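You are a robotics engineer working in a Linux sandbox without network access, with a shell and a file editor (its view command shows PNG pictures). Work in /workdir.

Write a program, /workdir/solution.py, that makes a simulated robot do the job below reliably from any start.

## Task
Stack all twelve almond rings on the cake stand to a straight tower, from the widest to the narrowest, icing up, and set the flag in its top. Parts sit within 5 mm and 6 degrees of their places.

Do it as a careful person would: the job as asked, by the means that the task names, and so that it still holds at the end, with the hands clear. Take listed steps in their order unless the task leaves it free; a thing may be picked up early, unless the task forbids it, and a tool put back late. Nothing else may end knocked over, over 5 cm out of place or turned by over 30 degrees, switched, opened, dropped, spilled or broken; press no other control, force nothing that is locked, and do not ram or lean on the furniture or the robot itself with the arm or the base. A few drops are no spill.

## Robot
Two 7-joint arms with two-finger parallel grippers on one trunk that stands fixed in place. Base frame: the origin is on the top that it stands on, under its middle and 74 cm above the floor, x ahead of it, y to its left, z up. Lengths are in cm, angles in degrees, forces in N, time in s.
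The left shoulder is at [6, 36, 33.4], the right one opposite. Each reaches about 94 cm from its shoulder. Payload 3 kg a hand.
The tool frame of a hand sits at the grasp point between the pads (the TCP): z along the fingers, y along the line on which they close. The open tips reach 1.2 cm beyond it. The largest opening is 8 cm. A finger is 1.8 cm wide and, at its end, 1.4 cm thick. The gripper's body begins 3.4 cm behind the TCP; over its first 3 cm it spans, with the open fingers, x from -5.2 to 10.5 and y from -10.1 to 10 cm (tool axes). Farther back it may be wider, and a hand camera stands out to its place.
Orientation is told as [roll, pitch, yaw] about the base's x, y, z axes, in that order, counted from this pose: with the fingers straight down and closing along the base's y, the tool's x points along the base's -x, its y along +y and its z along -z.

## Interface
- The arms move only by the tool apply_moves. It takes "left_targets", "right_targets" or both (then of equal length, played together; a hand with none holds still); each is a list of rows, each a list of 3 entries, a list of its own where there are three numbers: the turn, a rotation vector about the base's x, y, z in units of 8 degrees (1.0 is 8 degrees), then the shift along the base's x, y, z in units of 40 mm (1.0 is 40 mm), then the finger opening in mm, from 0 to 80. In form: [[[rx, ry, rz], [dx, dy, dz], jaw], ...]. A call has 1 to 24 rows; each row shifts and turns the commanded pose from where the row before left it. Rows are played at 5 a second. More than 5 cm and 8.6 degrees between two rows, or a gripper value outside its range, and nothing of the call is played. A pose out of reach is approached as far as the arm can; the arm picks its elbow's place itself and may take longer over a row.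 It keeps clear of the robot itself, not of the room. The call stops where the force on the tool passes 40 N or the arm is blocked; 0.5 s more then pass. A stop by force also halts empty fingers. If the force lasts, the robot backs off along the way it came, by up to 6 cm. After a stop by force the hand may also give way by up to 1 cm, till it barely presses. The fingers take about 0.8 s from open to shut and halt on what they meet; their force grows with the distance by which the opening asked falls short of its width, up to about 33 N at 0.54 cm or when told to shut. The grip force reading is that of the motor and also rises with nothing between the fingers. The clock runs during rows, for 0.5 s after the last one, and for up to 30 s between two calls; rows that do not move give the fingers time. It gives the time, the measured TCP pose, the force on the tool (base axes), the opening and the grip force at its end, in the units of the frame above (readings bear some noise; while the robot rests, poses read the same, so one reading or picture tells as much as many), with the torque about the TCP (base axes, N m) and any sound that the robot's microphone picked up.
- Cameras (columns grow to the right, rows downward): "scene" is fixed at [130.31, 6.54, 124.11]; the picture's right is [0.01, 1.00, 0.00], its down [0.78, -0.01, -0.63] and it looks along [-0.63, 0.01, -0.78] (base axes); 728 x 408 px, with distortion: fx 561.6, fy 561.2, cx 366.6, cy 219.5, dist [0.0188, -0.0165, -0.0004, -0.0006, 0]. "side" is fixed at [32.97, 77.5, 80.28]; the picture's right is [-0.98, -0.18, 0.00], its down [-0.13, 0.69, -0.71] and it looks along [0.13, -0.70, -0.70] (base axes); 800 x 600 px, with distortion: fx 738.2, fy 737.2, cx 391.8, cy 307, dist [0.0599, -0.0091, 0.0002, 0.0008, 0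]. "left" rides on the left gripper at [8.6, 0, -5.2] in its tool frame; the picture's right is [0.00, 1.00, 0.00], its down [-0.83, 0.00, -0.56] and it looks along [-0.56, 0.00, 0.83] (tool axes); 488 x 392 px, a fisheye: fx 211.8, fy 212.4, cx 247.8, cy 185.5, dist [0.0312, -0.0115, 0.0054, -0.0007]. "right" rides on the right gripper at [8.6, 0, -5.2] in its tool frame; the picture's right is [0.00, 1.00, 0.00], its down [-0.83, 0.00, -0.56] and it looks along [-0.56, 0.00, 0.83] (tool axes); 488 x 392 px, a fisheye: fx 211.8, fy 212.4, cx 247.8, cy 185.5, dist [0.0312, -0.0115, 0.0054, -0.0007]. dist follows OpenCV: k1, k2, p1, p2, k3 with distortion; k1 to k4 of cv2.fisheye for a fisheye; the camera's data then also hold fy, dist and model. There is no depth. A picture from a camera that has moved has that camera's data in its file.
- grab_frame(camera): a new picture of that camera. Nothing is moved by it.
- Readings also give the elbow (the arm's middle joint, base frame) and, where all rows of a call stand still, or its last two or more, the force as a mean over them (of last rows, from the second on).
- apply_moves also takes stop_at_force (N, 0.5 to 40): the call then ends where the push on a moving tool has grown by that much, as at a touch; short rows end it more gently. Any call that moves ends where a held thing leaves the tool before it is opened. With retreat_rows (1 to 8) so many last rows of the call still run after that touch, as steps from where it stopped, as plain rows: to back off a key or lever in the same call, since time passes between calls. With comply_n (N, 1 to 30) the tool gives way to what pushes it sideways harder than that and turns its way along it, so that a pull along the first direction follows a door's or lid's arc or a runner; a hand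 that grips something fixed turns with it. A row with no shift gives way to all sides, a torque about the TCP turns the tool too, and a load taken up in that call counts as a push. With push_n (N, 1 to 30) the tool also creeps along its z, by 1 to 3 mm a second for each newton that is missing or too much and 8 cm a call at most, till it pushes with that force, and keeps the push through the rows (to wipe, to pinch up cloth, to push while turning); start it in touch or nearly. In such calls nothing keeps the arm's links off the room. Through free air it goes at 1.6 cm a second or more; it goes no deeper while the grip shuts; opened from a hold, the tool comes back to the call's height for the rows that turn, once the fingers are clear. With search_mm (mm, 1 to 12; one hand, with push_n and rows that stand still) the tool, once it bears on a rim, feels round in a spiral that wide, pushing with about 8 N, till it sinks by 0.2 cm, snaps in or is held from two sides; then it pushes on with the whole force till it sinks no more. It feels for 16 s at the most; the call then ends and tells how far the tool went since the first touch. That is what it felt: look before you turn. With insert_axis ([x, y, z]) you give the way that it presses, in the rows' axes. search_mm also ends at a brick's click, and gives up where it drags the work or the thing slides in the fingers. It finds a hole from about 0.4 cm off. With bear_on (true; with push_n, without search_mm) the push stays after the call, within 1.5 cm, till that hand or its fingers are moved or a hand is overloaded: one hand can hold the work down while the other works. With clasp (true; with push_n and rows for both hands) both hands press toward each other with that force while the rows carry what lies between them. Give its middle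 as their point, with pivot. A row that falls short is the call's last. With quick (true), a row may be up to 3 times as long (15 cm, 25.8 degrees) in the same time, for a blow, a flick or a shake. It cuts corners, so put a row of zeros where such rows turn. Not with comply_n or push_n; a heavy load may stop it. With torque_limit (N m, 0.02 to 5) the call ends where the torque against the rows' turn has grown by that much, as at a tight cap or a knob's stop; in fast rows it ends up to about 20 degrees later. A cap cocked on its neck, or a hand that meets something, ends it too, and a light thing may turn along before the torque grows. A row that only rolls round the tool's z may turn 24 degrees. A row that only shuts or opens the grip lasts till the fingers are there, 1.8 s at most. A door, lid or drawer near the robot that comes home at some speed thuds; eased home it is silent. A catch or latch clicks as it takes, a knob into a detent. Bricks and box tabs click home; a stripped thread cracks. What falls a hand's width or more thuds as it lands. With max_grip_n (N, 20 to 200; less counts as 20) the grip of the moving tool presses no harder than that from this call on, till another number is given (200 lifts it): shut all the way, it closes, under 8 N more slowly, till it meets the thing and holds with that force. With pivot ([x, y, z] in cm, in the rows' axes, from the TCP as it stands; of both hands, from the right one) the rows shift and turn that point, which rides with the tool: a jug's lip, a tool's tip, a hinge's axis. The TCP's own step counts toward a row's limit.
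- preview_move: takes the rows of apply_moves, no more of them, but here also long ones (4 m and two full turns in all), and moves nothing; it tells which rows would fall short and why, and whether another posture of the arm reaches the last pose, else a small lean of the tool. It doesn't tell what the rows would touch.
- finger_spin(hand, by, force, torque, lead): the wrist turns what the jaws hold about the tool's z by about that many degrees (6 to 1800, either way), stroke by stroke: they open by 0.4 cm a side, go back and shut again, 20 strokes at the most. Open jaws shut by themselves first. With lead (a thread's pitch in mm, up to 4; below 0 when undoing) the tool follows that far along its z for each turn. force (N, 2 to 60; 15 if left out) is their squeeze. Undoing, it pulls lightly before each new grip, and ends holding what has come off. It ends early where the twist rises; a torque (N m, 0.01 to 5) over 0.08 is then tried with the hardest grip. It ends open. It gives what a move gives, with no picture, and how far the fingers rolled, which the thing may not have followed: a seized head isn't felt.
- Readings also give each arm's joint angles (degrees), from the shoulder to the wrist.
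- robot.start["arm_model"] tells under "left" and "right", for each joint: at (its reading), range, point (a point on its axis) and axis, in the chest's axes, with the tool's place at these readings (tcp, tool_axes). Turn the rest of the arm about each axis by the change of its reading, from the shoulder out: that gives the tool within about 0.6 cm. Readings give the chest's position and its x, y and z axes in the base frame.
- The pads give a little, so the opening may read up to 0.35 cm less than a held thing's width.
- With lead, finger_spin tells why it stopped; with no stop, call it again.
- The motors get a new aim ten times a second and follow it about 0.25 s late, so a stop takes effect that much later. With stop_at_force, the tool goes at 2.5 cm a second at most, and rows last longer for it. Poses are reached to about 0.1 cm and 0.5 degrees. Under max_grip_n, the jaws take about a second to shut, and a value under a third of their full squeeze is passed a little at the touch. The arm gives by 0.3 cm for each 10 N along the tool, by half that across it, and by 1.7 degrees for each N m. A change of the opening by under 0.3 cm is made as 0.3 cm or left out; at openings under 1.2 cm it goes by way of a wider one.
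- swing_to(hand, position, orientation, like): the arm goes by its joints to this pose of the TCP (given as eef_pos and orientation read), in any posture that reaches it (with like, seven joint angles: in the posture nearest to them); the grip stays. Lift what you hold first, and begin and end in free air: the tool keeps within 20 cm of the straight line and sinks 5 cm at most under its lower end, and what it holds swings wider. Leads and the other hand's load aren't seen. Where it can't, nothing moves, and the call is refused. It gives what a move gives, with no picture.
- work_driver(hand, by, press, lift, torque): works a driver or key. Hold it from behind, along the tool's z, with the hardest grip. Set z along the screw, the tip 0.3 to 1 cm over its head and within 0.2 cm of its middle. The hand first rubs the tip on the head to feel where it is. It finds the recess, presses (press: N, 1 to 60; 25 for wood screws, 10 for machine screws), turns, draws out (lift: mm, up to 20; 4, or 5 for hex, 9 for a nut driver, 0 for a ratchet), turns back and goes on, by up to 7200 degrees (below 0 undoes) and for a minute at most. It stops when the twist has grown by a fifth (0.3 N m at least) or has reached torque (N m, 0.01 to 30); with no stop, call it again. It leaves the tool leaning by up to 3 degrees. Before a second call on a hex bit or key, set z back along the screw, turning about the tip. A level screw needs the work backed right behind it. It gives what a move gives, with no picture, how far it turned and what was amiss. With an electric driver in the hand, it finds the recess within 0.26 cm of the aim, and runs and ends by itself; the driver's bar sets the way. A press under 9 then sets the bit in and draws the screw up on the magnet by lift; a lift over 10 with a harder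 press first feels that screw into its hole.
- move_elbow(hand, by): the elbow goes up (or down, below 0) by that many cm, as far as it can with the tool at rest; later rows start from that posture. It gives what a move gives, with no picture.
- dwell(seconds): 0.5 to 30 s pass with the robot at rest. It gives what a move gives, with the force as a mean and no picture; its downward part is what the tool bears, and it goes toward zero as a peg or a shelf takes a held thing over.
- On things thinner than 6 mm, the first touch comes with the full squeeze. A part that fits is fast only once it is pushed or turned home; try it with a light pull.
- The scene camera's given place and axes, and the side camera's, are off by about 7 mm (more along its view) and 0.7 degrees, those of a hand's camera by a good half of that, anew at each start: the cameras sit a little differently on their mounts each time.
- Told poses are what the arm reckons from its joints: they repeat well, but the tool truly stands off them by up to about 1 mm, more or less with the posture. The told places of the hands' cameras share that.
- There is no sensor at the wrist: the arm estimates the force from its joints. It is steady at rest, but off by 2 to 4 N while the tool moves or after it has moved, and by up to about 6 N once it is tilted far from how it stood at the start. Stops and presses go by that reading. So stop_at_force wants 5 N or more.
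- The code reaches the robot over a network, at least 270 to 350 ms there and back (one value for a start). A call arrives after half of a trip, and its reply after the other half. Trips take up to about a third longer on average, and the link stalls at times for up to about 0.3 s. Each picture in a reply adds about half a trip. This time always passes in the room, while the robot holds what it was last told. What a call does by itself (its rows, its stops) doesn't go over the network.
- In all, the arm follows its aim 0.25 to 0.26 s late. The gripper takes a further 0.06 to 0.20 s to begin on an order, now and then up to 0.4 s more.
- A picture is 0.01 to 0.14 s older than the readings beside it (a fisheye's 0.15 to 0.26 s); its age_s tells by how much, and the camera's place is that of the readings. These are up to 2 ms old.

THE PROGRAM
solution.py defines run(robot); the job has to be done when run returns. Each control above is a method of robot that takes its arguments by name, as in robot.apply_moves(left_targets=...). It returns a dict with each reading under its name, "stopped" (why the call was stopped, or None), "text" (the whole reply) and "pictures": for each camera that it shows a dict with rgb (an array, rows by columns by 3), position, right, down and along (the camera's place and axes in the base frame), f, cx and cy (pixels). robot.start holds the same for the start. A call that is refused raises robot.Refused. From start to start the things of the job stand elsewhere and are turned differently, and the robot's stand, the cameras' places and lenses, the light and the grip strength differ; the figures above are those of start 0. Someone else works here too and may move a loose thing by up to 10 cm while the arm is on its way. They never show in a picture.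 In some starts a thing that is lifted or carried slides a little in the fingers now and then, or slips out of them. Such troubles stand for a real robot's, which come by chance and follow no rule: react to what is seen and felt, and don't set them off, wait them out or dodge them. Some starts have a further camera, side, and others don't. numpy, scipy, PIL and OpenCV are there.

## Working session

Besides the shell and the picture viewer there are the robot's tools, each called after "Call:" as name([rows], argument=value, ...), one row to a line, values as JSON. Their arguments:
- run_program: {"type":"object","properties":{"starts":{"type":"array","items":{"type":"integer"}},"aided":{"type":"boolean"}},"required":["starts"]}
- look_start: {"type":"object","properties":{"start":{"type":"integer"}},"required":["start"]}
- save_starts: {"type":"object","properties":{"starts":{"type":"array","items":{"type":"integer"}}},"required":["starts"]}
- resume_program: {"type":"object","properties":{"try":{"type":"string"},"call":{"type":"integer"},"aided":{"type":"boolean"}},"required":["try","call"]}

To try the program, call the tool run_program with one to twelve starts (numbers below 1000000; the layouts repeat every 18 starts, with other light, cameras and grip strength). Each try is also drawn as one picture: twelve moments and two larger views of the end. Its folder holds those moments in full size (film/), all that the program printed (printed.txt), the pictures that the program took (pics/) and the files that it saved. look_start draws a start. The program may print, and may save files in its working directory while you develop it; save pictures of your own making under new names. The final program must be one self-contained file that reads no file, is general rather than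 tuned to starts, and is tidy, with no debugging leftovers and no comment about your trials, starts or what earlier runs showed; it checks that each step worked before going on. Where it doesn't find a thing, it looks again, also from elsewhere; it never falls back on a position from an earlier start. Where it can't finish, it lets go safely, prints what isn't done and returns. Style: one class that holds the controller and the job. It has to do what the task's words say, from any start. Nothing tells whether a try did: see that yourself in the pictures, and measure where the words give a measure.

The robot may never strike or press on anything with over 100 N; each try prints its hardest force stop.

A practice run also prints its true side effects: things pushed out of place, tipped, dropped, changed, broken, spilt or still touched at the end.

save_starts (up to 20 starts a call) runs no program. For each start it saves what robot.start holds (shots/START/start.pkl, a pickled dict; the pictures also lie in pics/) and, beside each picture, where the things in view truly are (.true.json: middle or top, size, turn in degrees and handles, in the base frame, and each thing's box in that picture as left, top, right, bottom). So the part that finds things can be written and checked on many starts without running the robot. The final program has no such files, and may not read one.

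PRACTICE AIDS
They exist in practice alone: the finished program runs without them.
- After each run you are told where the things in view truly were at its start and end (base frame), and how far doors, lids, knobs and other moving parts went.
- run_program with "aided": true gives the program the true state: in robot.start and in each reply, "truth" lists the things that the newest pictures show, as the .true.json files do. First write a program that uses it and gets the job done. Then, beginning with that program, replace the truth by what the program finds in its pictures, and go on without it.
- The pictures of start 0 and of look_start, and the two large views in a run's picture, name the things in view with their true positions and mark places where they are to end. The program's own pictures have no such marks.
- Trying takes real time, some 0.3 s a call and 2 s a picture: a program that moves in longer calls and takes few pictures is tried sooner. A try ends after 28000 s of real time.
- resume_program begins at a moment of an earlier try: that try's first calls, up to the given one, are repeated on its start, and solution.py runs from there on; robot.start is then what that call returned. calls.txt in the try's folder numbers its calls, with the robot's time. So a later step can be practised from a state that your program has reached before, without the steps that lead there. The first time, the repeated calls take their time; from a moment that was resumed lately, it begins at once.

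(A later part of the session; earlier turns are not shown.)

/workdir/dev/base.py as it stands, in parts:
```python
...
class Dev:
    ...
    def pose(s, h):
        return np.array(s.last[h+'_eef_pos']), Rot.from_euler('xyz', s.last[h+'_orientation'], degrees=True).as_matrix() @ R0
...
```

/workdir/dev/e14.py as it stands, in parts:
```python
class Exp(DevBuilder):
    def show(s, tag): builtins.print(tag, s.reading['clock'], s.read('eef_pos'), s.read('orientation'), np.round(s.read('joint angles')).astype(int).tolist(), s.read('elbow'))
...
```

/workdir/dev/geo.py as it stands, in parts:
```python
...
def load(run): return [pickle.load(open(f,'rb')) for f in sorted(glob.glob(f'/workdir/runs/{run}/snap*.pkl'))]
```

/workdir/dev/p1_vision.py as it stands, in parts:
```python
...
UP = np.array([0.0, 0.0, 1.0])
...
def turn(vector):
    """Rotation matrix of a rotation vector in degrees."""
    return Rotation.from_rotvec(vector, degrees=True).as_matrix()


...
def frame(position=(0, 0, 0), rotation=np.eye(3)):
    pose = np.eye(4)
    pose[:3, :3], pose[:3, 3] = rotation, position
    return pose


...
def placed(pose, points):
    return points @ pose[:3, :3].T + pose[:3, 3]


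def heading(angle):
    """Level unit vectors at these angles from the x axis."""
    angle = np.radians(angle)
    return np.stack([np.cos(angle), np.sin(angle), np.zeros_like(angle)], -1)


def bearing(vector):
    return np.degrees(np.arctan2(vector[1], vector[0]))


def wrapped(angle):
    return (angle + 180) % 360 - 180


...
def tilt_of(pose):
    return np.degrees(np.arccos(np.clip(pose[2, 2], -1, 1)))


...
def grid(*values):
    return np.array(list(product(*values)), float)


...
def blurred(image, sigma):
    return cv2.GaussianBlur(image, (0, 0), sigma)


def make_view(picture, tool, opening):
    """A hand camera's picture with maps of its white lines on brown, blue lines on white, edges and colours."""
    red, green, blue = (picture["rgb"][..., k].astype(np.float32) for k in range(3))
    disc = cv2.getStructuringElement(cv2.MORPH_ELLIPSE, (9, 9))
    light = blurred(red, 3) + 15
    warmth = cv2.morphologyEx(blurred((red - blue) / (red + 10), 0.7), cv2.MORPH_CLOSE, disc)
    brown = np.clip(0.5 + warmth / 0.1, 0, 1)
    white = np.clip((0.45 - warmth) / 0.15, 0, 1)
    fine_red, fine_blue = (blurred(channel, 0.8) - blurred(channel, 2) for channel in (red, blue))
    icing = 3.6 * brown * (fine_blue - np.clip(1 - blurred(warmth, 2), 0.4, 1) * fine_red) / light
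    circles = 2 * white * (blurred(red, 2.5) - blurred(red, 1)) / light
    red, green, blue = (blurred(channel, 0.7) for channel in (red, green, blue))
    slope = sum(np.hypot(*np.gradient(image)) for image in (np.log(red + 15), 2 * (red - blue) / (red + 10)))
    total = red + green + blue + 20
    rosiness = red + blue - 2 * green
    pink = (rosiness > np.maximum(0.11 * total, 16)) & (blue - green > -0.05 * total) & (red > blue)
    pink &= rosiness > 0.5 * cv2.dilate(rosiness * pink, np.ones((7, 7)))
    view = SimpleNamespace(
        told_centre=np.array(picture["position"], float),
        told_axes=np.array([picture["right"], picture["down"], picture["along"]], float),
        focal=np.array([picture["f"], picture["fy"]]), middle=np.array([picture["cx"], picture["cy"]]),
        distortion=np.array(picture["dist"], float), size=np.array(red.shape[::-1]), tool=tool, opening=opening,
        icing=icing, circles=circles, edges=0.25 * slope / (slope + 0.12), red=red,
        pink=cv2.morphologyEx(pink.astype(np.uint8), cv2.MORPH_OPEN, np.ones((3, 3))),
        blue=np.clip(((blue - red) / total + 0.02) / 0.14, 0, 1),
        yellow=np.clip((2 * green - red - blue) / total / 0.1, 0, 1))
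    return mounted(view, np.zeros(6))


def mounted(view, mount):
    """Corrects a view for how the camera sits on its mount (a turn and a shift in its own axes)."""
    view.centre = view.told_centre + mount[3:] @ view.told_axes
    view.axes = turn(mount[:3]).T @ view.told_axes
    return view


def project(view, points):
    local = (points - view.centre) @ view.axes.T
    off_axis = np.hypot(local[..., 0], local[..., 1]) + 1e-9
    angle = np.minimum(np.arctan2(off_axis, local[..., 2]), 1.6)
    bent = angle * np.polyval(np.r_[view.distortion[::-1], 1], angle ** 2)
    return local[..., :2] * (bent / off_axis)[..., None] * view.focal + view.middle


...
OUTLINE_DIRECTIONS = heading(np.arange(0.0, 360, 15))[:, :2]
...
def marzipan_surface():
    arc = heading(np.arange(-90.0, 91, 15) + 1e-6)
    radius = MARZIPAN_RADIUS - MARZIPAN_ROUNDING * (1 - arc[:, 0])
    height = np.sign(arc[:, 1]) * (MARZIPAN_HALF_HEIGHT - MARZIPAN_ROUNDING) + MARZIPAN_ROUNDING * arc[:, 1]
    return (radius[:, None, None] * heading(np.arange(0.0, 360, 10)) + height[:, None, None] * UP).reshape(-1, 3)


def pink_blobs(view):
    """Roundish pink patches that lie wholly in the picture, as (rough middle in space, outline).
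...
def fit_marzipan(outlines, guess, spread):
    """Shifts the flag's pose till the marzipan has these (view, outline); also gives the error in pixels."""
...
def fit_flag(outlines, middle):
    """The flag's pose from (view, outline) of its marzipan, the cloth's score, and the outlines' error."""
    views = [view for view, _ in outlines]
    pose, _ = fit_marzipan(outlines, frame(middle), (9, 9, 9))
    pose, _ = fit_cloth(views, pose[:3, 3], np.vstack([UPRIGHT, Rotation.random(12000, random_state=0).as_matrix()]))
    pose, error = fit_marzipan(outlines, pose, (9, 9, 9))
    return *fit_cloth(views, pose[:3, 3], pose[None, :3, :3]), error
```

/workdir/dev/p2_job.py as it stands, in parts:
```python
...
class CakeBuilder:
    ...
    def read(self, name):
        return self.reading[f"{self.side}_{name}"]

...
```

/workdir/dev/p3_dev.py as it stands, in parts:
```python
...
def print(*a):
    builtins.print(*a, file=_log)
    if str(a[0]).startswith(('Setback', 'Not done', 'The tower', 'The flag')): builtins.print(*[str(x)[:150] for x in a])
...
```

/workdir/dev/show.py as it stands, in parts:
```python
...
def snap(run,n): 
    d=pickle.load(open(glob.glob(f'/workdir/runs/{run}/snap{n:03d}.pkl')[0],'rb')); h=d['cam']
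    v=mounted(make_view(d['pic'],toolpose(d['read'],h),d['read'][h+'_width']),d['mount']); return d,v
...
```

```bash
cd /workdir/dev; cat show.py; cat t67.py; cat mk.sh; ls
```

```text
from t6 import *
import sys
def snap(run,n): 
    d=pickle.load(open(glob.glob(f'/workdir/runs/{run}/snap{n:03d}.pkl')[0],'rb')); h=d['cam']
    v=mounted(make_view(d['pic'],toolpose(d['read'],h),d['read'][h+'_width']),d['mount']); return d,v
def tr(d):
    return {round(t['size'][0],1):t for t in d['truth'] or [] if 'size' in t}
def draw(d,v,items=(),scale=2):
    im=cv2.resize(d['pic']['rgb'][...,::-1],None,fx=scale,fy=scale,interpolation=cv2.INTER_CUBIC).copy()
    for P,col in items:
        for x,y in (project(v,P)+.5)*scale-.5: cv2.circle(im,(int(round(x)),int(round(y))),1,col,-1)
    return im
if __name__=='__main__':
    ims=[draw(*snap(sys.argv[1],int(n)),scale=2 if len(sys.argv)<5 else 1) for n in sys.argv[2:]]
    k=2 if len(ims)<3 else 3
    while len(ims)>k and len(ims)%k: ims.append(ims[0]*0)
    cv2.imwrite('../my/show.png',np.vstack([np.hstack(ims[i:i+k]) for i in range(0,len(ims),k)]))
from show import *
import time; exec(open("p2_job.py").read())
class R: start=pickle.load(open('/workdir/shots/17/start.pkl','rb'))
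for first,second in ((23,24),(25,27),(28,30),(31,33)):
  for homes in ({13.2:0},{}):
    s=CakeBuilder(R); d,v=snap('082_start93',first); s.tower,s.stand=d['tower'],d['stand']; s.homes=homes; s.last_seen[13.2]=np.zeros(3)
    s.note_rings(v,34); sc,p=s.loose[13.2]; print(first,bool(homes),round(sc,2),p[:3,3].round(1),round(tilt_of(p)),end=' -> ')
    d,v=snap('082_start93',second); s.note_rings(v,22); t=time.time(); print(13.2 in s.loose,end=' '); s.note_fallen_ring(v,13.2,p[:3,3])
    sc,p=s.loose.get(13.2,(0,frame())); print(round(sc,2),p[:3,3].round(1),round(tilt_of(p)),round(time.time()-t),'true',tr(d)[13.2]['centre'],tr(d)[13.2].get('tilt'))
#!/bin/bash
cd /workdir/dev
if [ "$1" = final ]; then cat p1_vision.py p2_job.py > ../solution.py; else cat p1_vision.py p2_job.py p3_dev.py $1 > ../solution.py; fi
python3 -c "import ast;ast.parse(open('/workdir/solution.py').read())" && wc -l ../solution.py
base.py
e10.py
e11.py
e12.py
e13.py
e14.py
e15.py
e16.py
e17.py
e18.py
e19.py
e20.py
e21.py
e22.py
e23.py
e24.py
e25.py
e26.py
e27.py
e28.py
e29.py
e30.py
e31.py
e32.py
e9.py
errs.py
flip.py
full.py
geo.py
inject.py
inject2.py
mk.sh
p1_old.py
p1_v2.py
p1_v3.py
p1_v4.py
p1_v5.py
p1_v6.py
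p1_v7.py
p1_vision.py
p2_job.py
p2_old.py
p2_v2.py
p2_v3.py
p2_v4.py
p2_v5.py
p2_v6.py
p2_v7.py
p3_dev.py
plan.py
restore.py
show.py
summ.py
t1.py
t10.py
t11.py
t12.py
t13.py
t14.py
t15.py
t16.py
t17.py
t18.py
t19.py
t2.py
t20.py
t21.py
t22.py
t23.py
t24.py
t25.py
t26.py
t27.py
t28.py
t29.py
t3.py
t30.py
t4.py
t40.py
t41.py
t42.py
t43.py
t44.py
t5.py
t50.py
t51.py
t52.pkl
t52.py
t53.py
t54.py
t55.py
t56.py
t57.py
t58.py
t59.py
t6.py
t60.py
t61.py
t62.py
t63.py
t64.py
t65.py
t66.py
t67.py
t68.py
t7.py
t8.py
t9.py
x3.npy
```

```bash
cd /workdir/dev; cat > t70.py <<'E'
import json,sys,glob
exec(open('p1_vision.py').read())
def pic(path):
    j=json.load(open(path[:-4]+'.json')); j['rgb']=cv2.imread(path)[...,::-1]; return j
if __name__=='__main__':
    run=sys.argv[1]; ims=[]
    for n in sys.argv[2:]:
        p=pic(glob.glob(f'../runs/{run}/pics/{int(n):03d}_*.png')[0]); v=make_view(p,np.eye(4),2)
        im=p['rgb'][...,::-1].copy(); m=im.copy(); m[v.pink>0]=(0,255,0)
        for a in (im,m): cv2.putText(a,n,(5,20),0,0.7,(0,255,255),2)
        print(n,[(b[0].round(1),int(np.isnan(b[1]).sum())) for b in pink_blobs(v)])
        ims.append(np.vstack([im,m]))
    cv2.imwrite('../my/show.png',np.hstack(ims))
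E
python3 t70.py 086_start1108 294 299 303 308
```

```text
294 []
299 []
303 [(array([53.3, 15. ,  1.7]), 0)]
308 [(array([53.4, 14.9,  1.5]), 0)]
```

View /workdir/my/show.png

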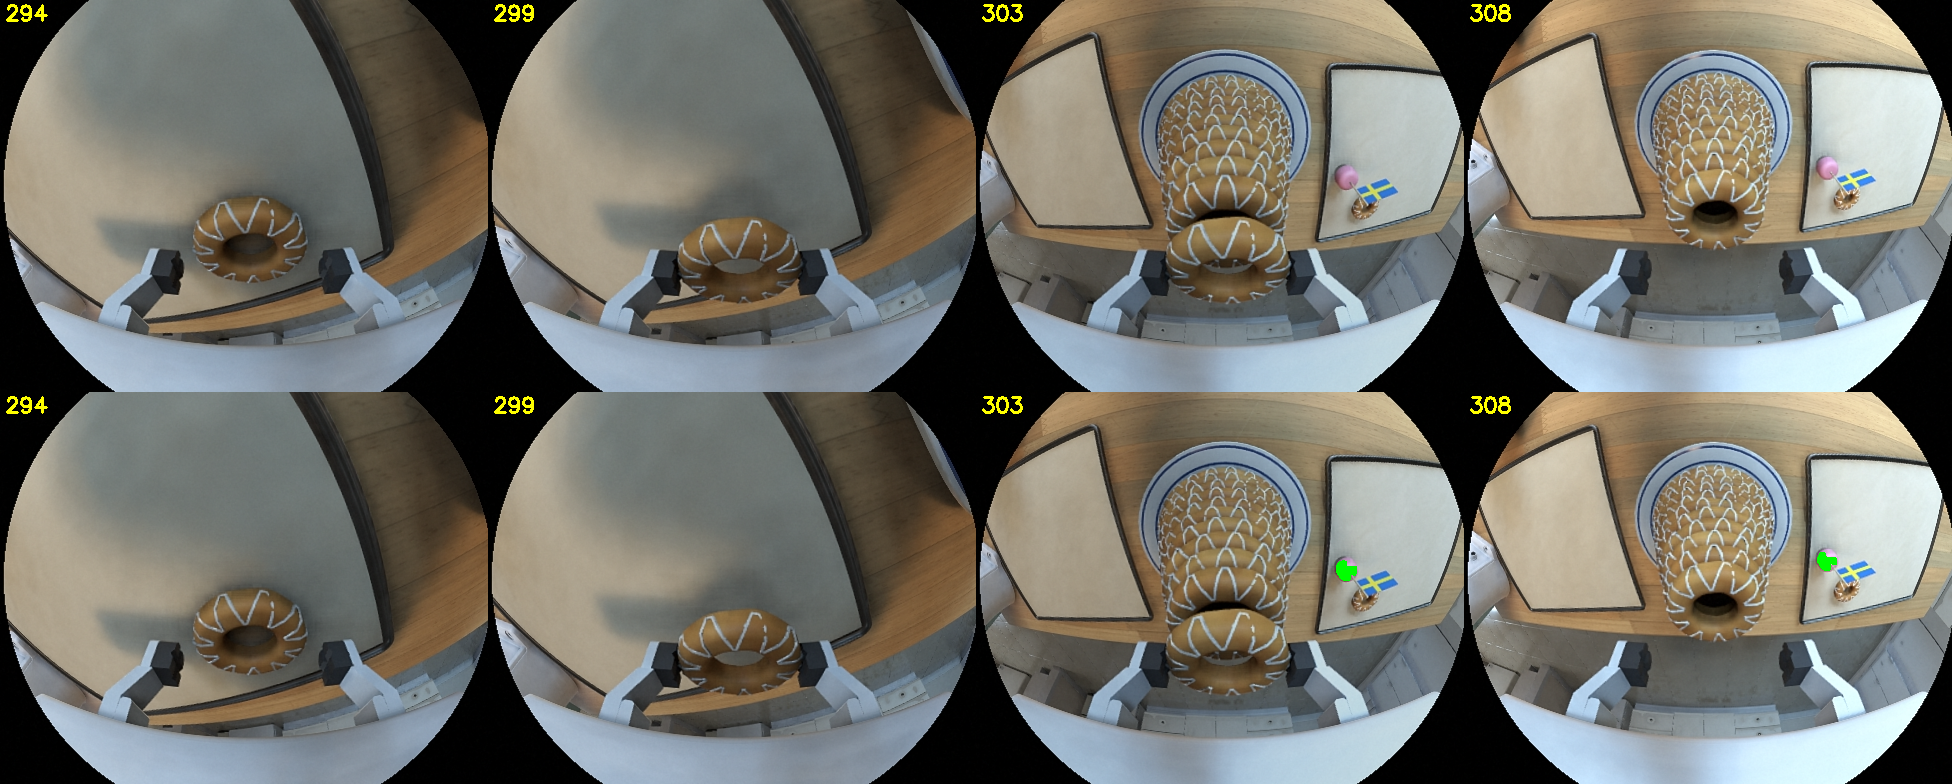

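```bash
cd /workdir/dev; python3 t70.py 086_start1108 332 335 338 346
```

```text
332 [(array([53.1, 14. ,  1.1]), 8)]
335 [(array([52.9, 14.6,  1.9]), 7)]
338 [(array([53.1, 15. ,  2.7]), 4)]
346 []
```

View /workdir/my/show.png

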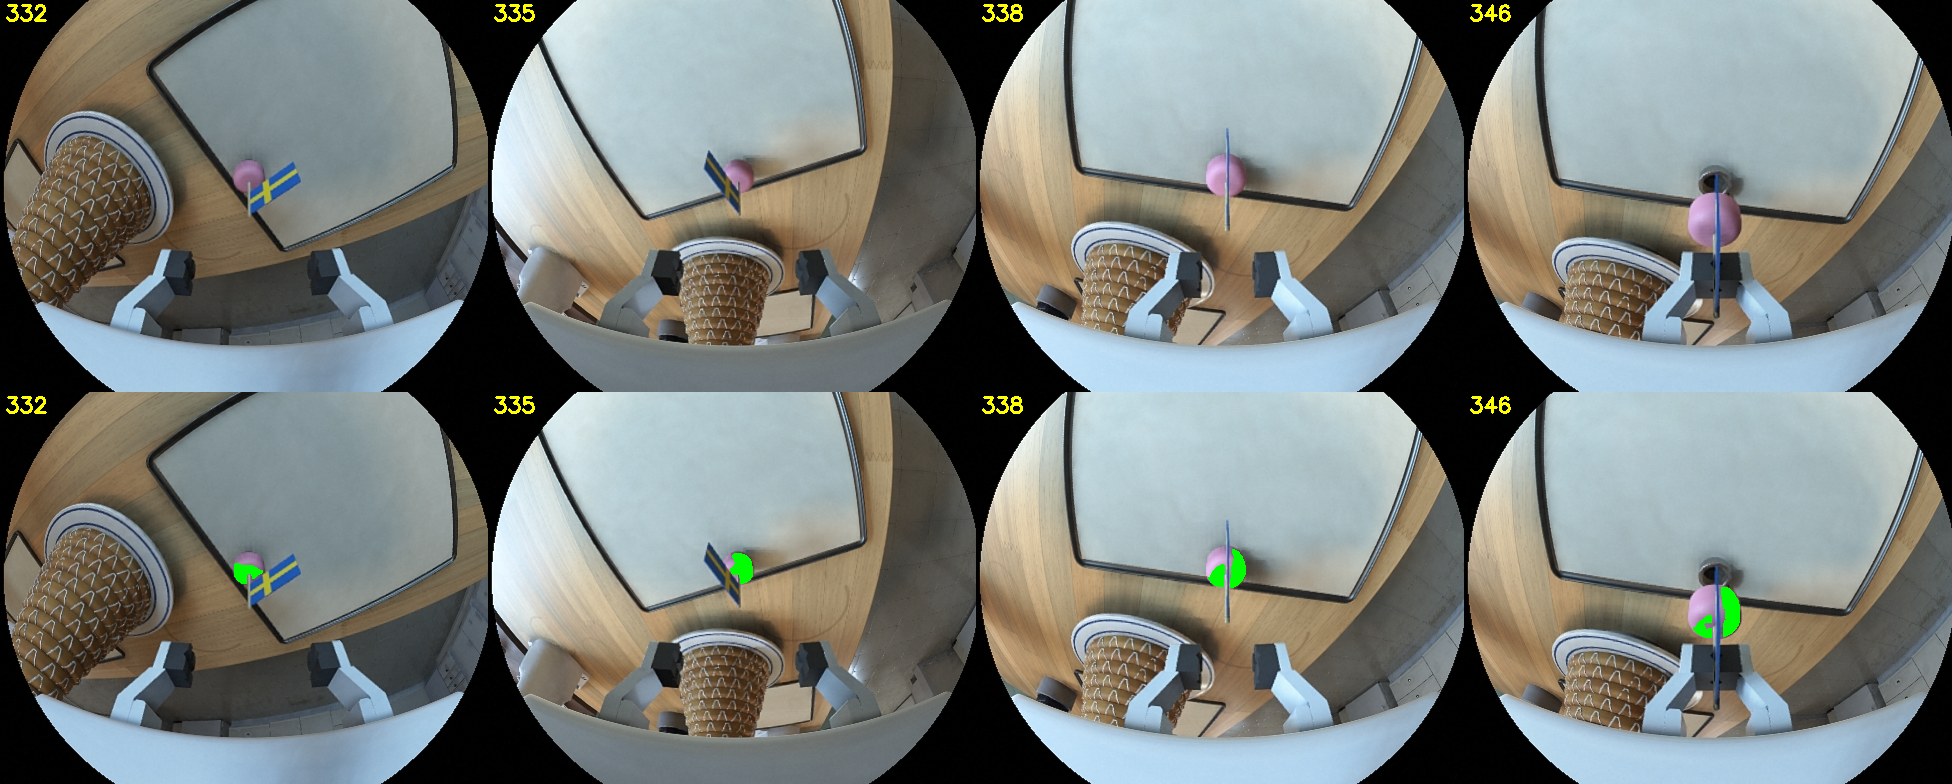

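```bash
cd /workdir/dev; cat > t71.py <<'E'
from t70 import *
p=pic('../runs/086_start1108/pics/346_left.png'); a=p['rgb'].astype(int)
for y in (200,210,220,232):
    print(y,' '.join('%d,%d,%d(%.2f)'%(*a[y,x],(a[y,x,0]+a[y,x,2]-2*a[y,x,1])/(a[y,x].sum()+20)) for x in range(226,280,7)))
print(a[100,240],a[370,240],a[250,330])
E
python3 t71.py; ls ../runs | wc -l; ls ../runs/*/snap*.pkl | wc -l; cat p3_dev.py; cat t6.py | head -30; ls ../shots | wc -l
```

```text
200 84,76,71(0.01) 217,178,222(0.13) 202,160,206(0.15) 186,145,186(0.15) 76,86,150(0.16) 136,99,122(0.16) 114,80,88(0.14) 133,143,142(-0.03)
210 219,184,216(0.10) 215,177,224(0.13) 208,169,217(0.14) 189,150,195(0.15) 45,72,140(0.15) 141,105,136(0.17) 104,71,84(0.16) 86,66,71(0.10)
220 216,179,227(0.13) 210,179,224(0.12) 190,153,198(0.15) 168,132,171(0.15) 43,74,150(0.16) 144,109,143(0.17) 115,80,103(0.18) 79,51,55(0.16)
232 200,162,194(0.12) 174,136,174(0.15) 150,115,150(0.16) 141,106,140(0.17) 37,83,160(0.10) 129,96,128(0.17) 128,93,122(0.18) 69,42,34(0.12)
[169 191 197] [174 206 229] [149 128  96]
214
11252


# ---- development harness
import pickle, time, traceback, builtins
CALL_LIMIT, TIME_LIMIT, T0 = 2500, 1500, time.time()
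_log = open('log.txt', 'w', buffering=1)
def print(*a):
    builtins.print(*a, file=_log)
    if str(a[0]).startswith(('Setback', 'Not done', 'The tower', 'The flag')): builtins.print(*[str(x)[:150] for x in a])
class Spy:
    def __init__(s, robot):
        s.r = robot; s.start = robot.start; s.Refused = robot.Refused; s.n = 0; s.last = robot.start; s.truth = {}; s.previews = 0; s.calls = 0
    def note(s, o):
        for t in o.get('truth', []) or []:
            if 'size' not in t or t['size'][0] > 20: continue
            k = round(t['size'][0], 1); old = s.truth.get(k)
            if old and (np.abs(np.subtract(old['centre'], t['centre'])).max() > 0.25 or abs(old.get('tilt', 0) - t.get('tilt', 0)) > 2):
                print('      TRUE', k, old['centre'], '->', t['centre'], 'tilt', t.get('tilt'), 'yaw', t['yaw'])
            s.truth[k] = t
    def moved(s, o, h, what):
        s.last = o; s.note(o); s.calls += 1
        if s.calls > CALL_LIMIT or time.time() - T0 > TIME_LIMIT: raise SystemError('harness limit')
        if o['stopped'] or o.get('heard') or 'short' in o['text']: print('   !!', o['clock'], o['stopped'], '| heard', o.get('heard'), '|', o['text'].split('\n')[0][:400])
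        print('      mv#%d t%.0f' % (s.calls, o['clock']), what, o[h + '_eef_pos'], o[h + '_orientation'], 'w', o[h + '_width'], o[h + '_finger_force'], 'F', o[h + '_force'], 'q', np.round(o[h + '_joint angles']).astype(int).tolist(), 'pv', s.previews)
        s.previews = 0
        return o
    def apply_moves(s, **k):
        h = 'left' if 'left_targets' in k else 'right'
        return s.moved(s.r.apply_moves(**k), h, len(k[h + '_targets']))
    def swing_to(s, **k): return s.moved(s.r.swing_to(**k), k['hand'], 'swing')
    def move_elbow(s, **k): return s.moved(s.r.move_elbow(**k), k['hand'], 'elbow')
    def preview_move(s, **k):
        s.previews += 1; s.calls += 1; o = s.r.preview_move(**k)
        if 'every row is in reach' not in o['text'] and s.previews < 4: print('      pv', o['text'][:260].replace('\n', ' '))
        return o
    def grab_frame(s, camera):
        o = s.r.grab_frame(camera=camera); s.note(o); s.calls += 1
        d = dict(pic=o['pictures'][camera], cam=camera, mount=s.job.mounts.get(camera), read={k: v for k, v in s.last.items() if k not in ('pictures', 'text', 'truth')}, truth=o.get('truth'),
                 tower=list(s.job.tower), stand=s.job.stand, load=s.job.load and dict(vars(s.job.load)), tag=[f.name for f in traceback.extract_stack()[-5:-2]])
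        pickle.dump(d, open('snap%03d.pkl' % s.n, 'wb')); print('      snap', s.n, d['tag'][-2:]); s.n += 1
        return o
    def __getattr__(s, n): return getattr(s.r, n)
def _logged(f):
    def g(view, *a, **k):
        o = f(view, *a, **k); who = traceback.extract_stack()[-2].name
        if who not in ('note_rings', 'find_ring', 'best_ring_fit', 'follow_ring'): print('   ', who, f.__name__, round(o[0], 2), o[1] is not None and (o[1][:3, 3].round(2), round(tilt_of(o[1]), 1)))
        return o
    return g
refit_ring, find_ring, find_stand, follow_ring = map(_logged, (refit_ring, find_ring, find_stand, follow_ring))
class DevBuilder(CakeBuilder):
    def note_all(self, *a, **k):
        super().note_all(*a, **k)
        print('      seen', ' '.join('%s(%.1f,%.1f)' % (D, *p[:2, 3]) for D, (r, p) in sorted(self.loose.items(), reverse=True)), '| stand', self.stand is not None and self.stand[:2, 3].round(1), '| flag', self.flag and (self.flag.pose[:3, 3].round(1), round(bearing(self.flag.pose[:3, 0])), round(self.flag.cloth_score, 2)))
    def calibrate(self):
        super().calibrate(); print('mount', self.mounts[self.side].round(2))
    def follow_stand(self, view):
        old = self.stand; super().follow_stand(view)
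        if old is not self.stand: print('   STAND moved', (self.stand - old)[:3, 3].round(2))
    def pick_flag(self, flag):
        print('== flag', flag[:3].round(2).tolist()); super().pick_flag(flag)
    def pick_ring(self, D):
        print('== ring', D); super().pick_ring(D)
def run(robot):
    spy = Spy(robot); spy.job = DevBuilder(spy); t = time.process_time()
    try: spy.job.build()
    except SystemError: builtins.print('HARNESS LIMIT')
    print('cpu', time.process_time() - t)
from p1_vision import *
import pickle, json, time, glob
def toolpose(d,h): return frame(d[h+'_eef_pos'],Rotation.from_euler('xyz',d[h+'_orientation'],degrees=True).as_matrix()@TOOL_DOWN)
def truth(i):
    T={}
    for f in glob.glob(f'/workdir/shots/{i}/pics/*.true.json'):
        for t in json.load(open(f))['things']: T[t['size'][0]]=t
    return T
if __name__=='__main__':
  for i in range(18):
    d=pickle.load(open(f'/workdir/shots/{i}/start.pkl','rb')); T=truth(i); h='right' if i==12 else 'left'
    t0=time.time(); v=make_view(d['pictures'][h],toolpose(d,h),8)
    plane=frame((*d[h+'_eef_pos'][:2],1.7)); m,st=plane_map(v,v.icing,plane,36); line=''
    for D in DIAMETERS:
        g=ring_guesses(m,st,plane,D,2); q,p,sz=max([(*fit_ring(v,D,p),sz) for sz,p in g],key=lambda f:f[0])
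        e=np.linalg.norm(p[:2,3]-T[D]['centre'][:2])
        line+=' %s%.2f/%02d'%('*' if e<1.5 else ' ',q,sz*1000)
    q,p=find_stand(v,plane[:2,3],30)
    line+=' st %.2f %.1f'%(q,np.linalg.norm(p[:2,3]-T[19.0]['centre'][:2]))
    for c,o in pink_blobs(v):
        p,e=fit_marzipan([(v,o)],frame((*c[:2],1.97)),(9,9,.01)); R,sc=fit_cloth([v],p[:3,3],True)
        line+=' | z%.1f e%.1f d%.1f yaw%+d s%.2f'%(c[2],e,np.linalg.norm(p[:2,3]-(T[6.5]['centre']-1.65*heading(T[6.5]['yaw']))[:2]),wrapped(bearing(R[:,0])-T[6.5]['yaw']),sc)
    print(i,line,'%.1fs'%(time.time()-t0))
18
```

```bash
cd /workdir/dev; grep -h "snap" ../runs/08[1-5]*/log.txt | sed 's/.*snap [0-9]* //' | sort | uniq -c; grep -l "measure_flag" ../runs/*/log.txt | wc -l; grep -l "measure_flag" ../runs/*/log.txt | sed 's/.*start//; s/.log.txt//' | sort -un | tr '\n' ' '; python3 - <<'E'
import pickle,re
l=[x for x in open('../runs/082_start93/log.txt') if 'measure_flag' in x]
n=int(l[0].split()[1]); d=pickle.load(open('../runs/082_start93/snap%03d.pkl'%n,'rb'))
print([t for t in d['truth'] if 'flag' in t['name']])
E
cat errs.py | head -40; df -h /workdir | tail -1
```

```text
      1 ['<module>', 'run']
    234 ['calibrate', 'calibrate']
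   1007 ['carry_to', 'see_held_ring']
    105 ['check_tower', 'look_down_at']
    184 ['measure_flag', 'look_at']
    473 ['next_step', 'place_ring']
     76 ['next_step', 'survey']
     38 ['pick_flag', 'see_marzipan']
   1129 ['pick_ring', 'approach_ring']
    353 ['search', 'look_down_at']
    114 ['see_held_flag', 'see_marzipan']
113
4 5 8 9 10 11 12 13 14 15 16 17 19 20 21 30 31 32 33 34 35 36 37 38 39 40 41 42 43 44 45 46 47 48 49 50 51 52 53 54 55 56 57 58 59 60 61 62 63 64 65 66 67 68 69 70 71 72 73 74 75 76 77 78 79 80 81 82 83 84 85 86 87 88 89 90 91 92 93 94 95 96 97 98 [{'name': 'marzipan top with flag', 'centre': [50.5, 19.7, 4.2], 'size': [6.5, 3.2, 7.6], 'yaw': 48.0, 'tilt': 0, 'foot_top_z': [0.4, 8.0]}]
import glob,pickle,sys,numpy as np
for pat in sys.argv[1:]:
  for run in sorted(glob.glob('/workdir/runs/'+pat)):
    T={}
    for f in sorted(glob.glob(run+'/snap*.pkl'))[-8:]:
        for t in pickle.load(open(f,'rb'))['truth'] or []:
            if 'size' in t and ('almond ring'==t['name'] or 'flag' in t['name'] or 'cake stand' in t['name']): T[round(t['size'][0],1)]=t
    if 19.0 not in T: continue
    c=np.array(T.pop(19.0)['centre'][:2]); f=T.pop(6.5); a=np.radians(f['yaw'])
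    m=np.array(f['centre'][:2])-1.66*np.array([np.cos(a),np.sin(a)])
    print(run.split('/')[-1],'rings',len(T),'max %.2f'%max(np.linalg.norm(t['centre'][:2]-c) for t in T.values()),'tilt',max(t.get('tilt') or 0 for t in T.values()),'flag %.2f'%np.linalg.norm(m-c),'to top %.2f'%np.linalg.norm(m-T[5.2]['centre'][:2]),'z',f['centre'][2],'tilt',f.get('tilt'))
/dev/vda        252G   13G   70G  15% /
```

```bash
cd /workdir/dev; cat > t72.py <<'E'
# colour statistics of the marzipan over earlier runs
from show import *
import re
items=[]; seen=set()
for log in sorted(glob.glob('../runs/*/log.txt'),reverse=True):
    run=log.split('/')[2]; st=run.split('start')[1]
    L=[x for x in open(log) if ' snap ' in x and ('measure_flag' in x or 'see_marzipan' in x)]
    if len(L)<4 or st in seen: continue
    got=[]
    for x in L[:12]:
        n=int(x.split()[1])
        try: d=pickle.load(open(f'../runs/{run}/snap{n:03d}.pkl','rb'))
        except Exception: continue
        t=[t for t in d.get('truth') or [] if 'flag' in t['name']]
        if not t or d.get('mount') is None or (t[0].get('tilt') or 0)>3: continue
        got.append((run,n,'measure' if 'measure_flag' in x else 'held' if 'held' in x else 'pick'))
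    if got: seen.add(st); items+=got
pickle.dump(items,open('t72.pkl','wb')); print(len(items),len(seen))
E
python3 t72.py
cat > t73.py <<'E'
from show import *
items=pickle.load(open('t72.pkl','rb'))
def true_flag(d):
    t=[t for t in d['truth'] if 'flag' in t['name']][0]
    return frame(np.array(t['centre'])-1.66*heading(t['yaw'])-2.23*UP,turn(UP*t['yaw']))
def hull(v,pose,shrink):
    m=np.zeros(v.red.shape,np.uint8); px=project(v,placed(pose,marzipan_surface()))
    cv2.fillConvexPoly(m,cv2.convexHull(np.round(px).astype(np.int32)),1)
    return cv2.erode(m,np.ones((2*shrink+1,)*2)) if shrink>0 else cv2.dilate(m,np.ones((1-2*shrink,)*2))
if __name__=='__main__':
  rows={}
  for run,n,k in items:
    d,v=snap(run,n); pose=true_flag(d); m=hull(v,pose,3)>0
    c=np.zeros(m.shape,np.uint8); px=project(v,placed(pose,grid((-0.15,4.9),(-.15,.15),(1.1,6))))
    px=project(v,placed(pose,grid((-0.15,4.9),(-.15,.15),(2.7,6)))); cv2.fillConvexPoly(c,cv2.convexHull(np.round(px).astype(np.int32)),1)
    px=project(v,placed(pose,grid((-0.15,.15),(-.15,.15),(1,6)))); cv2.fillConvexPoly(c,cv2.convexHull(np.round(px).astype(np.int32)),1)
    m&=cv2.dilate(c,np.ones((7,7)))==0
    if m.sum()<30: continue
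    r,g,b=(blurred(d['pic']['rgb'][...,i].astype(np.float32),0.7) for i in range(3)); tot=r+g+b+20
    R,G,B=(np.log(x+15) for x in (r,g,b))
    F=dict(ros=(r+b-2*g)/tot,mag=R+B-2*G,rg=R-G,bg=B-G,rb=R-B)
    bgm=(hull(v,pose,-4)==0)&(tot>80)
    rows.setdefault(run.split('start')[1],[]).append([np.percentile(F[f][m],q) for f,q in (('ros',3),('mag',3),('mag',50),('rg',3),('bg',3),('rb',3),('rb',97))]+[v.pink[m].mean(),tot[m].min(),d['pic']['rgb'][m].max()])
  A=np.array([np.r_[np.min(x,0)[:6],np.max(x,0)[6],np.min(x,0)[7:9],np.max(x,0)[9]] for x in rows.values()])
  np.set_printoptions(suppress=True,linewidth=150)
  print('ros3 mag3 mag50 rg3 bg3 rb3 rb97 cover mintot max')
  for q in (0,2,5,25,50,75,95,100): print(q,np.percentile(A,q,axis=0).round(2))
E
python3 t73.py
```

```text
648 80
ros3 mag3 mag50 rg3 bg3 rb3 rb97 cover mintot max
0 [  0.01   0.01   0.46   0.1   -0.25  -0.14   0.27   0.78 144.23 185.  ]
2 [  0.05   0.12   0.47   0.14  -0.15  -0.03   0.33   0.84 145.46 191.8 ]
5 [  0.08   0.2    0.47   0.16  -0.05  -0.     0.35   0.86 147.8  200.85]
25 [  0.13   0.38   0.51   0.24  -0.02   0.07   0.41   0.99 172.97 218.75]
50 [  0.15   0.43   0.52   0.29   0.02   0.13   0.46   1.   189.49 238.5 ]
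75 [  0.16   0.45   0.54   0.34   0.05   0.2    0.51   1.   213.47 255.  ]
95 [  0.17   0.48   0.57   0.39   0.08   0.29   0.56   1.   233.63 255.  ]
100 [  0.2    0.54   0.59   0.42   0.15   0.38   0.6    1.   254.74 255.  ]
```

```bash
cd /workdir/dev; cat > t74.py <<'E'
from t73 import *
def masks(rgb,kind):
    red,green,blue=(blurred(rgb[...,k].astype(np.float32),0.7) for k in range(3))
    total=red+green+blue+20; rosiness=red+blue-2*green
    redder,bluer=(np.log((c+15)/(green+15)) for c in (red,blue))
    if kind=='old': pink=(rosiness>np.maximum(0.11*total,16))&(blue-green>-0.05*total)&(red>blue)
    else:
        a,b,c,dd=kind
        pink=(redder+bluer>a)&(redder>b)&(bluer>c)&(rosiness>16)&(redder<dd)
    pink&=rosiness>0.5*cv2.dilate(rosiness*pink,np.ones((7,7)))
    return cv2.morphologyEx(pink.astype(np.uint8),cv2.MORPH_OPEN,np.ones((3,3)))
if __name__=='__main__':
  kinds=['old',(0.22,0.05,-0.2,0.8),(0.28,0.05,-0.2,0.8),(0.16,0.05,-0.2,0.8),(0.22,0.1,-0.12,0.8)]
  gains=[(1,1,1),(0.88,1,1.14),(1.12,1,0.86),(1.3,1.3,1.3),(0.6,0.6,0.6),(1,1.06,1),(1,0.94,1)]
  res={}
  for run,n,k in items[::2]:
    d,v=snap(run,n); pose=true_flag(d)
    for g in gains:
        rgb=np.clip(d['pic']['rgb']*np.array(g),0,255)
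        for kind in kinds:
            v.pink=masks(rgb,kind); bl=pink_blobs(v); near=[b for b in bl if np.linalg.norm(b[0]-pose[:3,3])<5]
            e=np.nan
            if near:
                o=near[0][1]; model=(project(v,placed(pose,marzipan_surface()))@OUTLINE_DIRECTIONS.T).max(0); r=o-model; ok=np.isfinite(r)
                A=OUTLINE_DIRECTIONS[ok]; s=np.linalg.lstsq(A,r[ok],rcond=None)[0]; e=np.sqrt(np.mean((r[ok]-A@s)**2))
            res.setdefault((g,kind),[]).append((e,len(bl)-len(near[:1])))
  for (g,kind),x in res.items():
    x=np.array(x); print(g,kind,'miss',np.isnan(x[:,0]).sum(),'rms50/90/99',np.nanpercentile(x[:,0],[50,90,99]).round(2),'false',int(x[:,1].sum()))
E
time python3 t74.py
```

```text
(1, 1, 1) old miss 0 rms50/90/99 [0.58 0.98 2.35] false 2
(1, 1, 1) (0.22, 0.05, -0.2, 0.8) miss 0 rms50/90/99 [0.59 0.88 1.91] false 1
(1, 1, 1) (0.28, 0.05, -0.2, 0.8) miss 0 rms50/90/99 [0.55 0.83 1.79] false 1
(1, 1, 1) (0.16, 0.05, -0.2, 0.8) miss 0 rms50/90/99 [0.59 0.92 1.89] false 2
(1, 1, 1) (0.22, 0.1, -0.12, 0.8) miss 0 rms50/90/99 [0.58 0.87 1.58] false 4
(0.88, 1, 1.14) old miss 131 rms50/90/99 [0.93 3.31 5.69] false 25
(0.88, 1, 1.14) (0.22, 0.05, -0.2, 0.8) miss 0 rms50/90/99 [0.56 0.84 1.84] false 3
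(0.88, 1, 1.14) (0.28, 0.05, -0.2, 0.8) miss 0 rms50/90/99 [0.54 0.84 2.01] false 3
(0.88, 1, 1.14) (0.16, 0.05, -0.2, 0.8) miss 0 rms50/90/99 [0.57 0.84 1.85] false 3
(0.88, 1, 1.14) (0.22, 0.1, -0.12, 0.8) miss 0 rms50/90/99 [0.57 0.92 1.99] false 2
(1.12, 1, 0.86) old miss 0 rms50/90/99 [0.58 0.93 2.6 ] false 2
(1.12, 1, 0.86) (0.22, 0.05, -0.2, 0.8) miss 0 rms50/90/99 [0.58 0.92 1.99] false 0
(1.12, 1, 0.86) (0.28, 0.05, -0.2, 0.8) miss 1 rms50/90/99 [0.56 0.89 2.27] false 0
(1.12, 1, 0.86) (0.16, 0.05, -0.2, 0.8) miss 0 rms50/90/99 [0.59 0.93 3.96] false 0
(1.12, 1, 0.86) (0.22, 0.1, -0.12, 0.8) miss 5 rms50/90/99 [0.58 1.05 2.96] false 3
(1.3, 1.3, 1.3) old miss 6 rms50/90/99 [0.66 1.1  2.61] false 2
(1.3, 1.3, 1.3) (0.22, 0.05, -0.2, 0.8) miss 2 rms50/90/99 [0.61 0.99 2.6 ] false 1
(1.3, 1.3, 1.3) (0.28, 0.05, -0.2, 0.8) miss 2 rms50/90/99 [0.59 0.99 2.45] false 1
(1.3, 1.3, 1.3) (0.16, 0.05, -0.2, 0.8) miss 1 rms50/90/99 [0.62 1.03 1.98] false 4
(1.3, 1.3, 1.3) (0.22, 0.1, -0.12, 0.8) miss 3 rms50/90/99 [0.61 0.97 1.97] false 0
(0.6, 0.6, 0.6) old miss 0 rms50/90/99 [0.57 1.01 2.36] false 2
(0.6, 0.6, 0.6) (0.22, 0.05, -0.2, 0.8) miss 0 rms50/90/99 [0.55 0.85 1.8 ] false 4
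(0.6, 0.6, 0.6) (0.28, 0.05, -0.2, 0.8) miss 0 rms50/90/99 [0.53 0.85 1.92] false 4
(0.6, 0.6, 0.6) (0.16, 0.05, -0.2, 0.8) miss 0 rms50/90/99 [0.56 0.89 1.84] false 4
(0.6, 0.6, 0.6) (0.22, 0.1, -0.12, 0.8) miss 0 rms50/90/99 [0.55 0.85 1.82] false 2
(1, 1.06, 1) old miss 3 rms50/90/99 [0.73 1.34 2.75] false 1
(1, 1.06, 1) (0.22, 0.05, -0.2, 0.8) miss 0 rms50/90/99 [0.53 0.84 2.18] false 2
(1, 1.06, 1) (0.28, 0.05, -0.2, 0.8) miss 0 rms50/90/99 [0.63 1.12 2.57] false 2
(1, 1.06, 1) (0.16, 0.05, -0.2, 0.8) miss 0 rms50/90/99 [0.52 0.78 2.05] false 2
(1, 1.06, 1) (0.22, 0.1, -0.12, 0.8) miss 0 rms50/90/99 [0.55 0.85 2.2 ] false 1
(1, 0.94, 1) old miss 0 rms50/90/99 [0.83 1.11 1.73] false 3
(1, 0.94, 1) (0.22, 0.05, -0.2, 0.8) miss 10 rms50/90/99 [0.81 1.27 5.2 ] false 13
(1, 0.94, 1) (0.28, 0.05, -0.2, 0.8) miss 1 rms50/90/99 [0.76 1.1  3.91] false 1
(1, 0.94, 1) (0.16, 0.05, -0.2, 0.8) miss 113 rms50/90/99 [0.74 2.36 7.19] false 112
(1, 0.94, 1) (0.22, 0.1, -0.12, 0.8) miss 4 rms50/90/99 [0.79 1.2  2.58] false 12
real	1m17.368s
user	1m17.478s
sys	0m3.269s
```

```bash
cd /workdir/dev; cp p1_vision.py p1_v8.py; cp p2_job.py p2_v8.py; python3 - <<'E'
s=open('p1_vision.py').read()
old='''    pink = (rosiness > np.maximum(0.11 * total, 16)) & (blue - green > -0.05 * total) & (red > blue)
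'''
new='''    redder, bluer = (np.log((channel + 15) / (green + 15)) for channel in (red, blue))
    pink = (redder + bluer > 0.26) & (redder > 0.05) & (redder < 0.8) & (bluer > -0.2) & (rosiness > 16)
'''
assert old in s; open('p1_vision.py','w').write(s.replace(old,new))
E
cat > t75.py <<'E'
from t73 import *
import sys
gains=[(1,1,1),(0.88,1,1.14),(1.12,1,0.86)]
pairs=[(a,b) for a,b in zip(items,items[1:]) if a[0]==b[0] and a[2]==b[2]=='measure' and b[1]==a[1]+1]
res={}
for a,b in pairs[int(sys.argv[1])::4]:
    for g in gains:
        out=[]
        for run,n,_ in (a,b):
            d,v=snap(run,n); pose=true_flag(d); p=dict(d['pic']); p['rgb']=np.clip(p['rgb']*np.array(g),0,255)
            v=mounted(make_view(p,v.tool,v.opening),d['mount'])
            bl=[x for x in pink_blobs(v) if np.linalg.norm(x[0]-pose[:3,3])<13]; out+=[(v,o) for _,o in bl[:1]]
        if len(out)<2: res.setdefault(g,[]).append([np.nan]*6); continue
        f,sc,er=fit_flag(out,bl[0][0]); e=f[:3,3]-pose[:3,3]
        res.setdefault(g,[]).append([np.hypot(*e[:2]),abs(e[2]),tilt_of(f),abs(wrapped(bearing(f[:3,0])-bearing(pose[:3,0]))),-sc,er])
np.set_printoptions(suppress=True,linewidth=150)
for g,x in res.items():
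    x=np.array(x); print(g,len(x),'miss',np.isnan(x[:,0]).sum()); print(np.nanpercentile(x,[50,90,100],axis=0).round(2))
E
export OMP_NUM_THREADS=1; (time python3 t75.py 0) > o0.txt 2>&1 & python3 t75.py 1 > o1.txt 2>&1; wait; cat o0.txt o1.txt
```

```text
(1, 1, 1) 45 miss 0
[[ 0.16  0.04  1.07  0.61 -0.77  0.31]
 [ 0.24  0.14  1.52  1.26 -0.69  0.48]
 [ 0.28  0.2   2.46  1.91 -0.57  0.61]]
(0.88, 1, 1.14) 45 miss 0
[[ 0.16  0.05  0.84  0.69 -0.72  0.29]
 [ 0.23  0.11  1.44  1.44 -0.61  0.42]
 [ 0.26  0.15  1.9   2.34 -0.58  0.6 ]]
(1.12, 1, 0.86) 45 miss 0
[[ 0.16  0.05  0.89  0.25 -0.72  0.32]
 [ 0.24  0.11  1.39  0.78 -0.62  0.43]
 [ 0.28  0.2   2.1   1.71 -0.41  0.59]]

real	0m46.063s
user	0m43.919s
sys	0m1.850s
(1, 1, 1) 45 miss 0
[[ 0.16  0.06  0.85  0.61 -0.78  0.31]
 [ 0.23  0.14  1.47  1.44 -0.7   0.43]
 [ 0.25  0.35  1.8   2.18 -0.55  0.54]]
(0.88, 1, 1.14) 45 miss 0
[[ 0.15  0.05  0.8   0.88 -0.75  0.27]
 [ 0.22  0.12  1.35  1.32 -0.61  0.37]
 [ 0.25  0.26  1.82  1.9  -0.56  0.48]]
(1.12, 1, 0.86) 45 miss 0
[[ 0.15  0.04  0.82  0.39 -0.74  0.33]
 [ 0.24  0.14  1.55  0.93 -0.61  0.44]
 [ 0.27  0.31  1.77  1.45 -0.51  0.51]]
```

```bash
cd /workdir/dev; cat > t76.py <<'E'
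from t73 import *
import sys
pairs=[(a,b) for a,b in zip(items,items[1:]) if a[0]==b[0] and a[2]==b[2]=='measure' and b[1]==a[1]+1]
res={}
for a,b in pairs[::2]:
    out=[]
    for run,n,_ in (a,b):
        d,v=snap(run,n); pose=true_flag(d)
        bl=[x for x in pink_blobs(v) if np.linalg.norm(x[0]-pose[:3,3])<13]; out+=[(v,o) for _,o in bl[:1]]
    f,er=fit_marzipan(out,pose,(9,9,9)); e=f[:3,3]-pose[:3,3]
    res.setdefault(pose[2,3]>10,[]).append(np.r_[e,e@pose[:3,:3]])
for k,x in res.items(): print(k,len(x),np.mean(x,0).round(2),np.std(x,0).round(2))
res={}
for run,n,k in items:
    if k=='measure': continue
    d,v=snap(run,n); pose=true_flag(d)
    bl=[x for x in pink_blobs(v) if np.linalg.norm(x[0]-pose[:3,3])<3]
    if not bl: print('miss',run,n,k); continue
    f,er=fit_marzipan([(v,bl[0][1])],pose,(.3,.3,.3)); e=f[:3,3]-pose[:3,3]
    res.setdefault(k,[]).append(np.r_[e,e@pose[:3,:3],np.linalg.norm(bl[0][0]-pose[:3,3])])
for k,x in res.items(): print(k,len(x),np.mean(x,0).round(2),np.std(x,0).round(2),np.max(x,0)[-1])
E
python3 t76.py; python3 t70.py 086_start1108 332 338 346 360
```

```text
False 47 [-0.07  0.   -0.   -0.04  0.06 -0.  ] [0.11 0.09 0.09 0.1  0.1  0.09]
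True 42 [-0.07  0.07 -0.01 -0.01  0.1  -0.01] [0.09 0.11 0.12 0.1  0.1  0.12]
pick 84 [0.08 0.15 0.29 0.17 0.04 0.29 1.49] [0.11 0.12 0.09 0.13 0.1  0.09 0.14] 1.8063285685347066
held 208 [0.05 0.09 0.07 0.1  0.03 0.07 0.96] [0.13 0.11 0.12 0.14 0.1  0.12 0.15] 1.2797506056936623
332 [(array([52.5, 15.7,  3.3]), 4)]
338 [(array([53.1, 15.5,  3.1]), 0)]
346 [(array([53. , 15.5,  5.6]), 1)]
360 [(array([52.8, 15. ,  1.9]), 0)]
```

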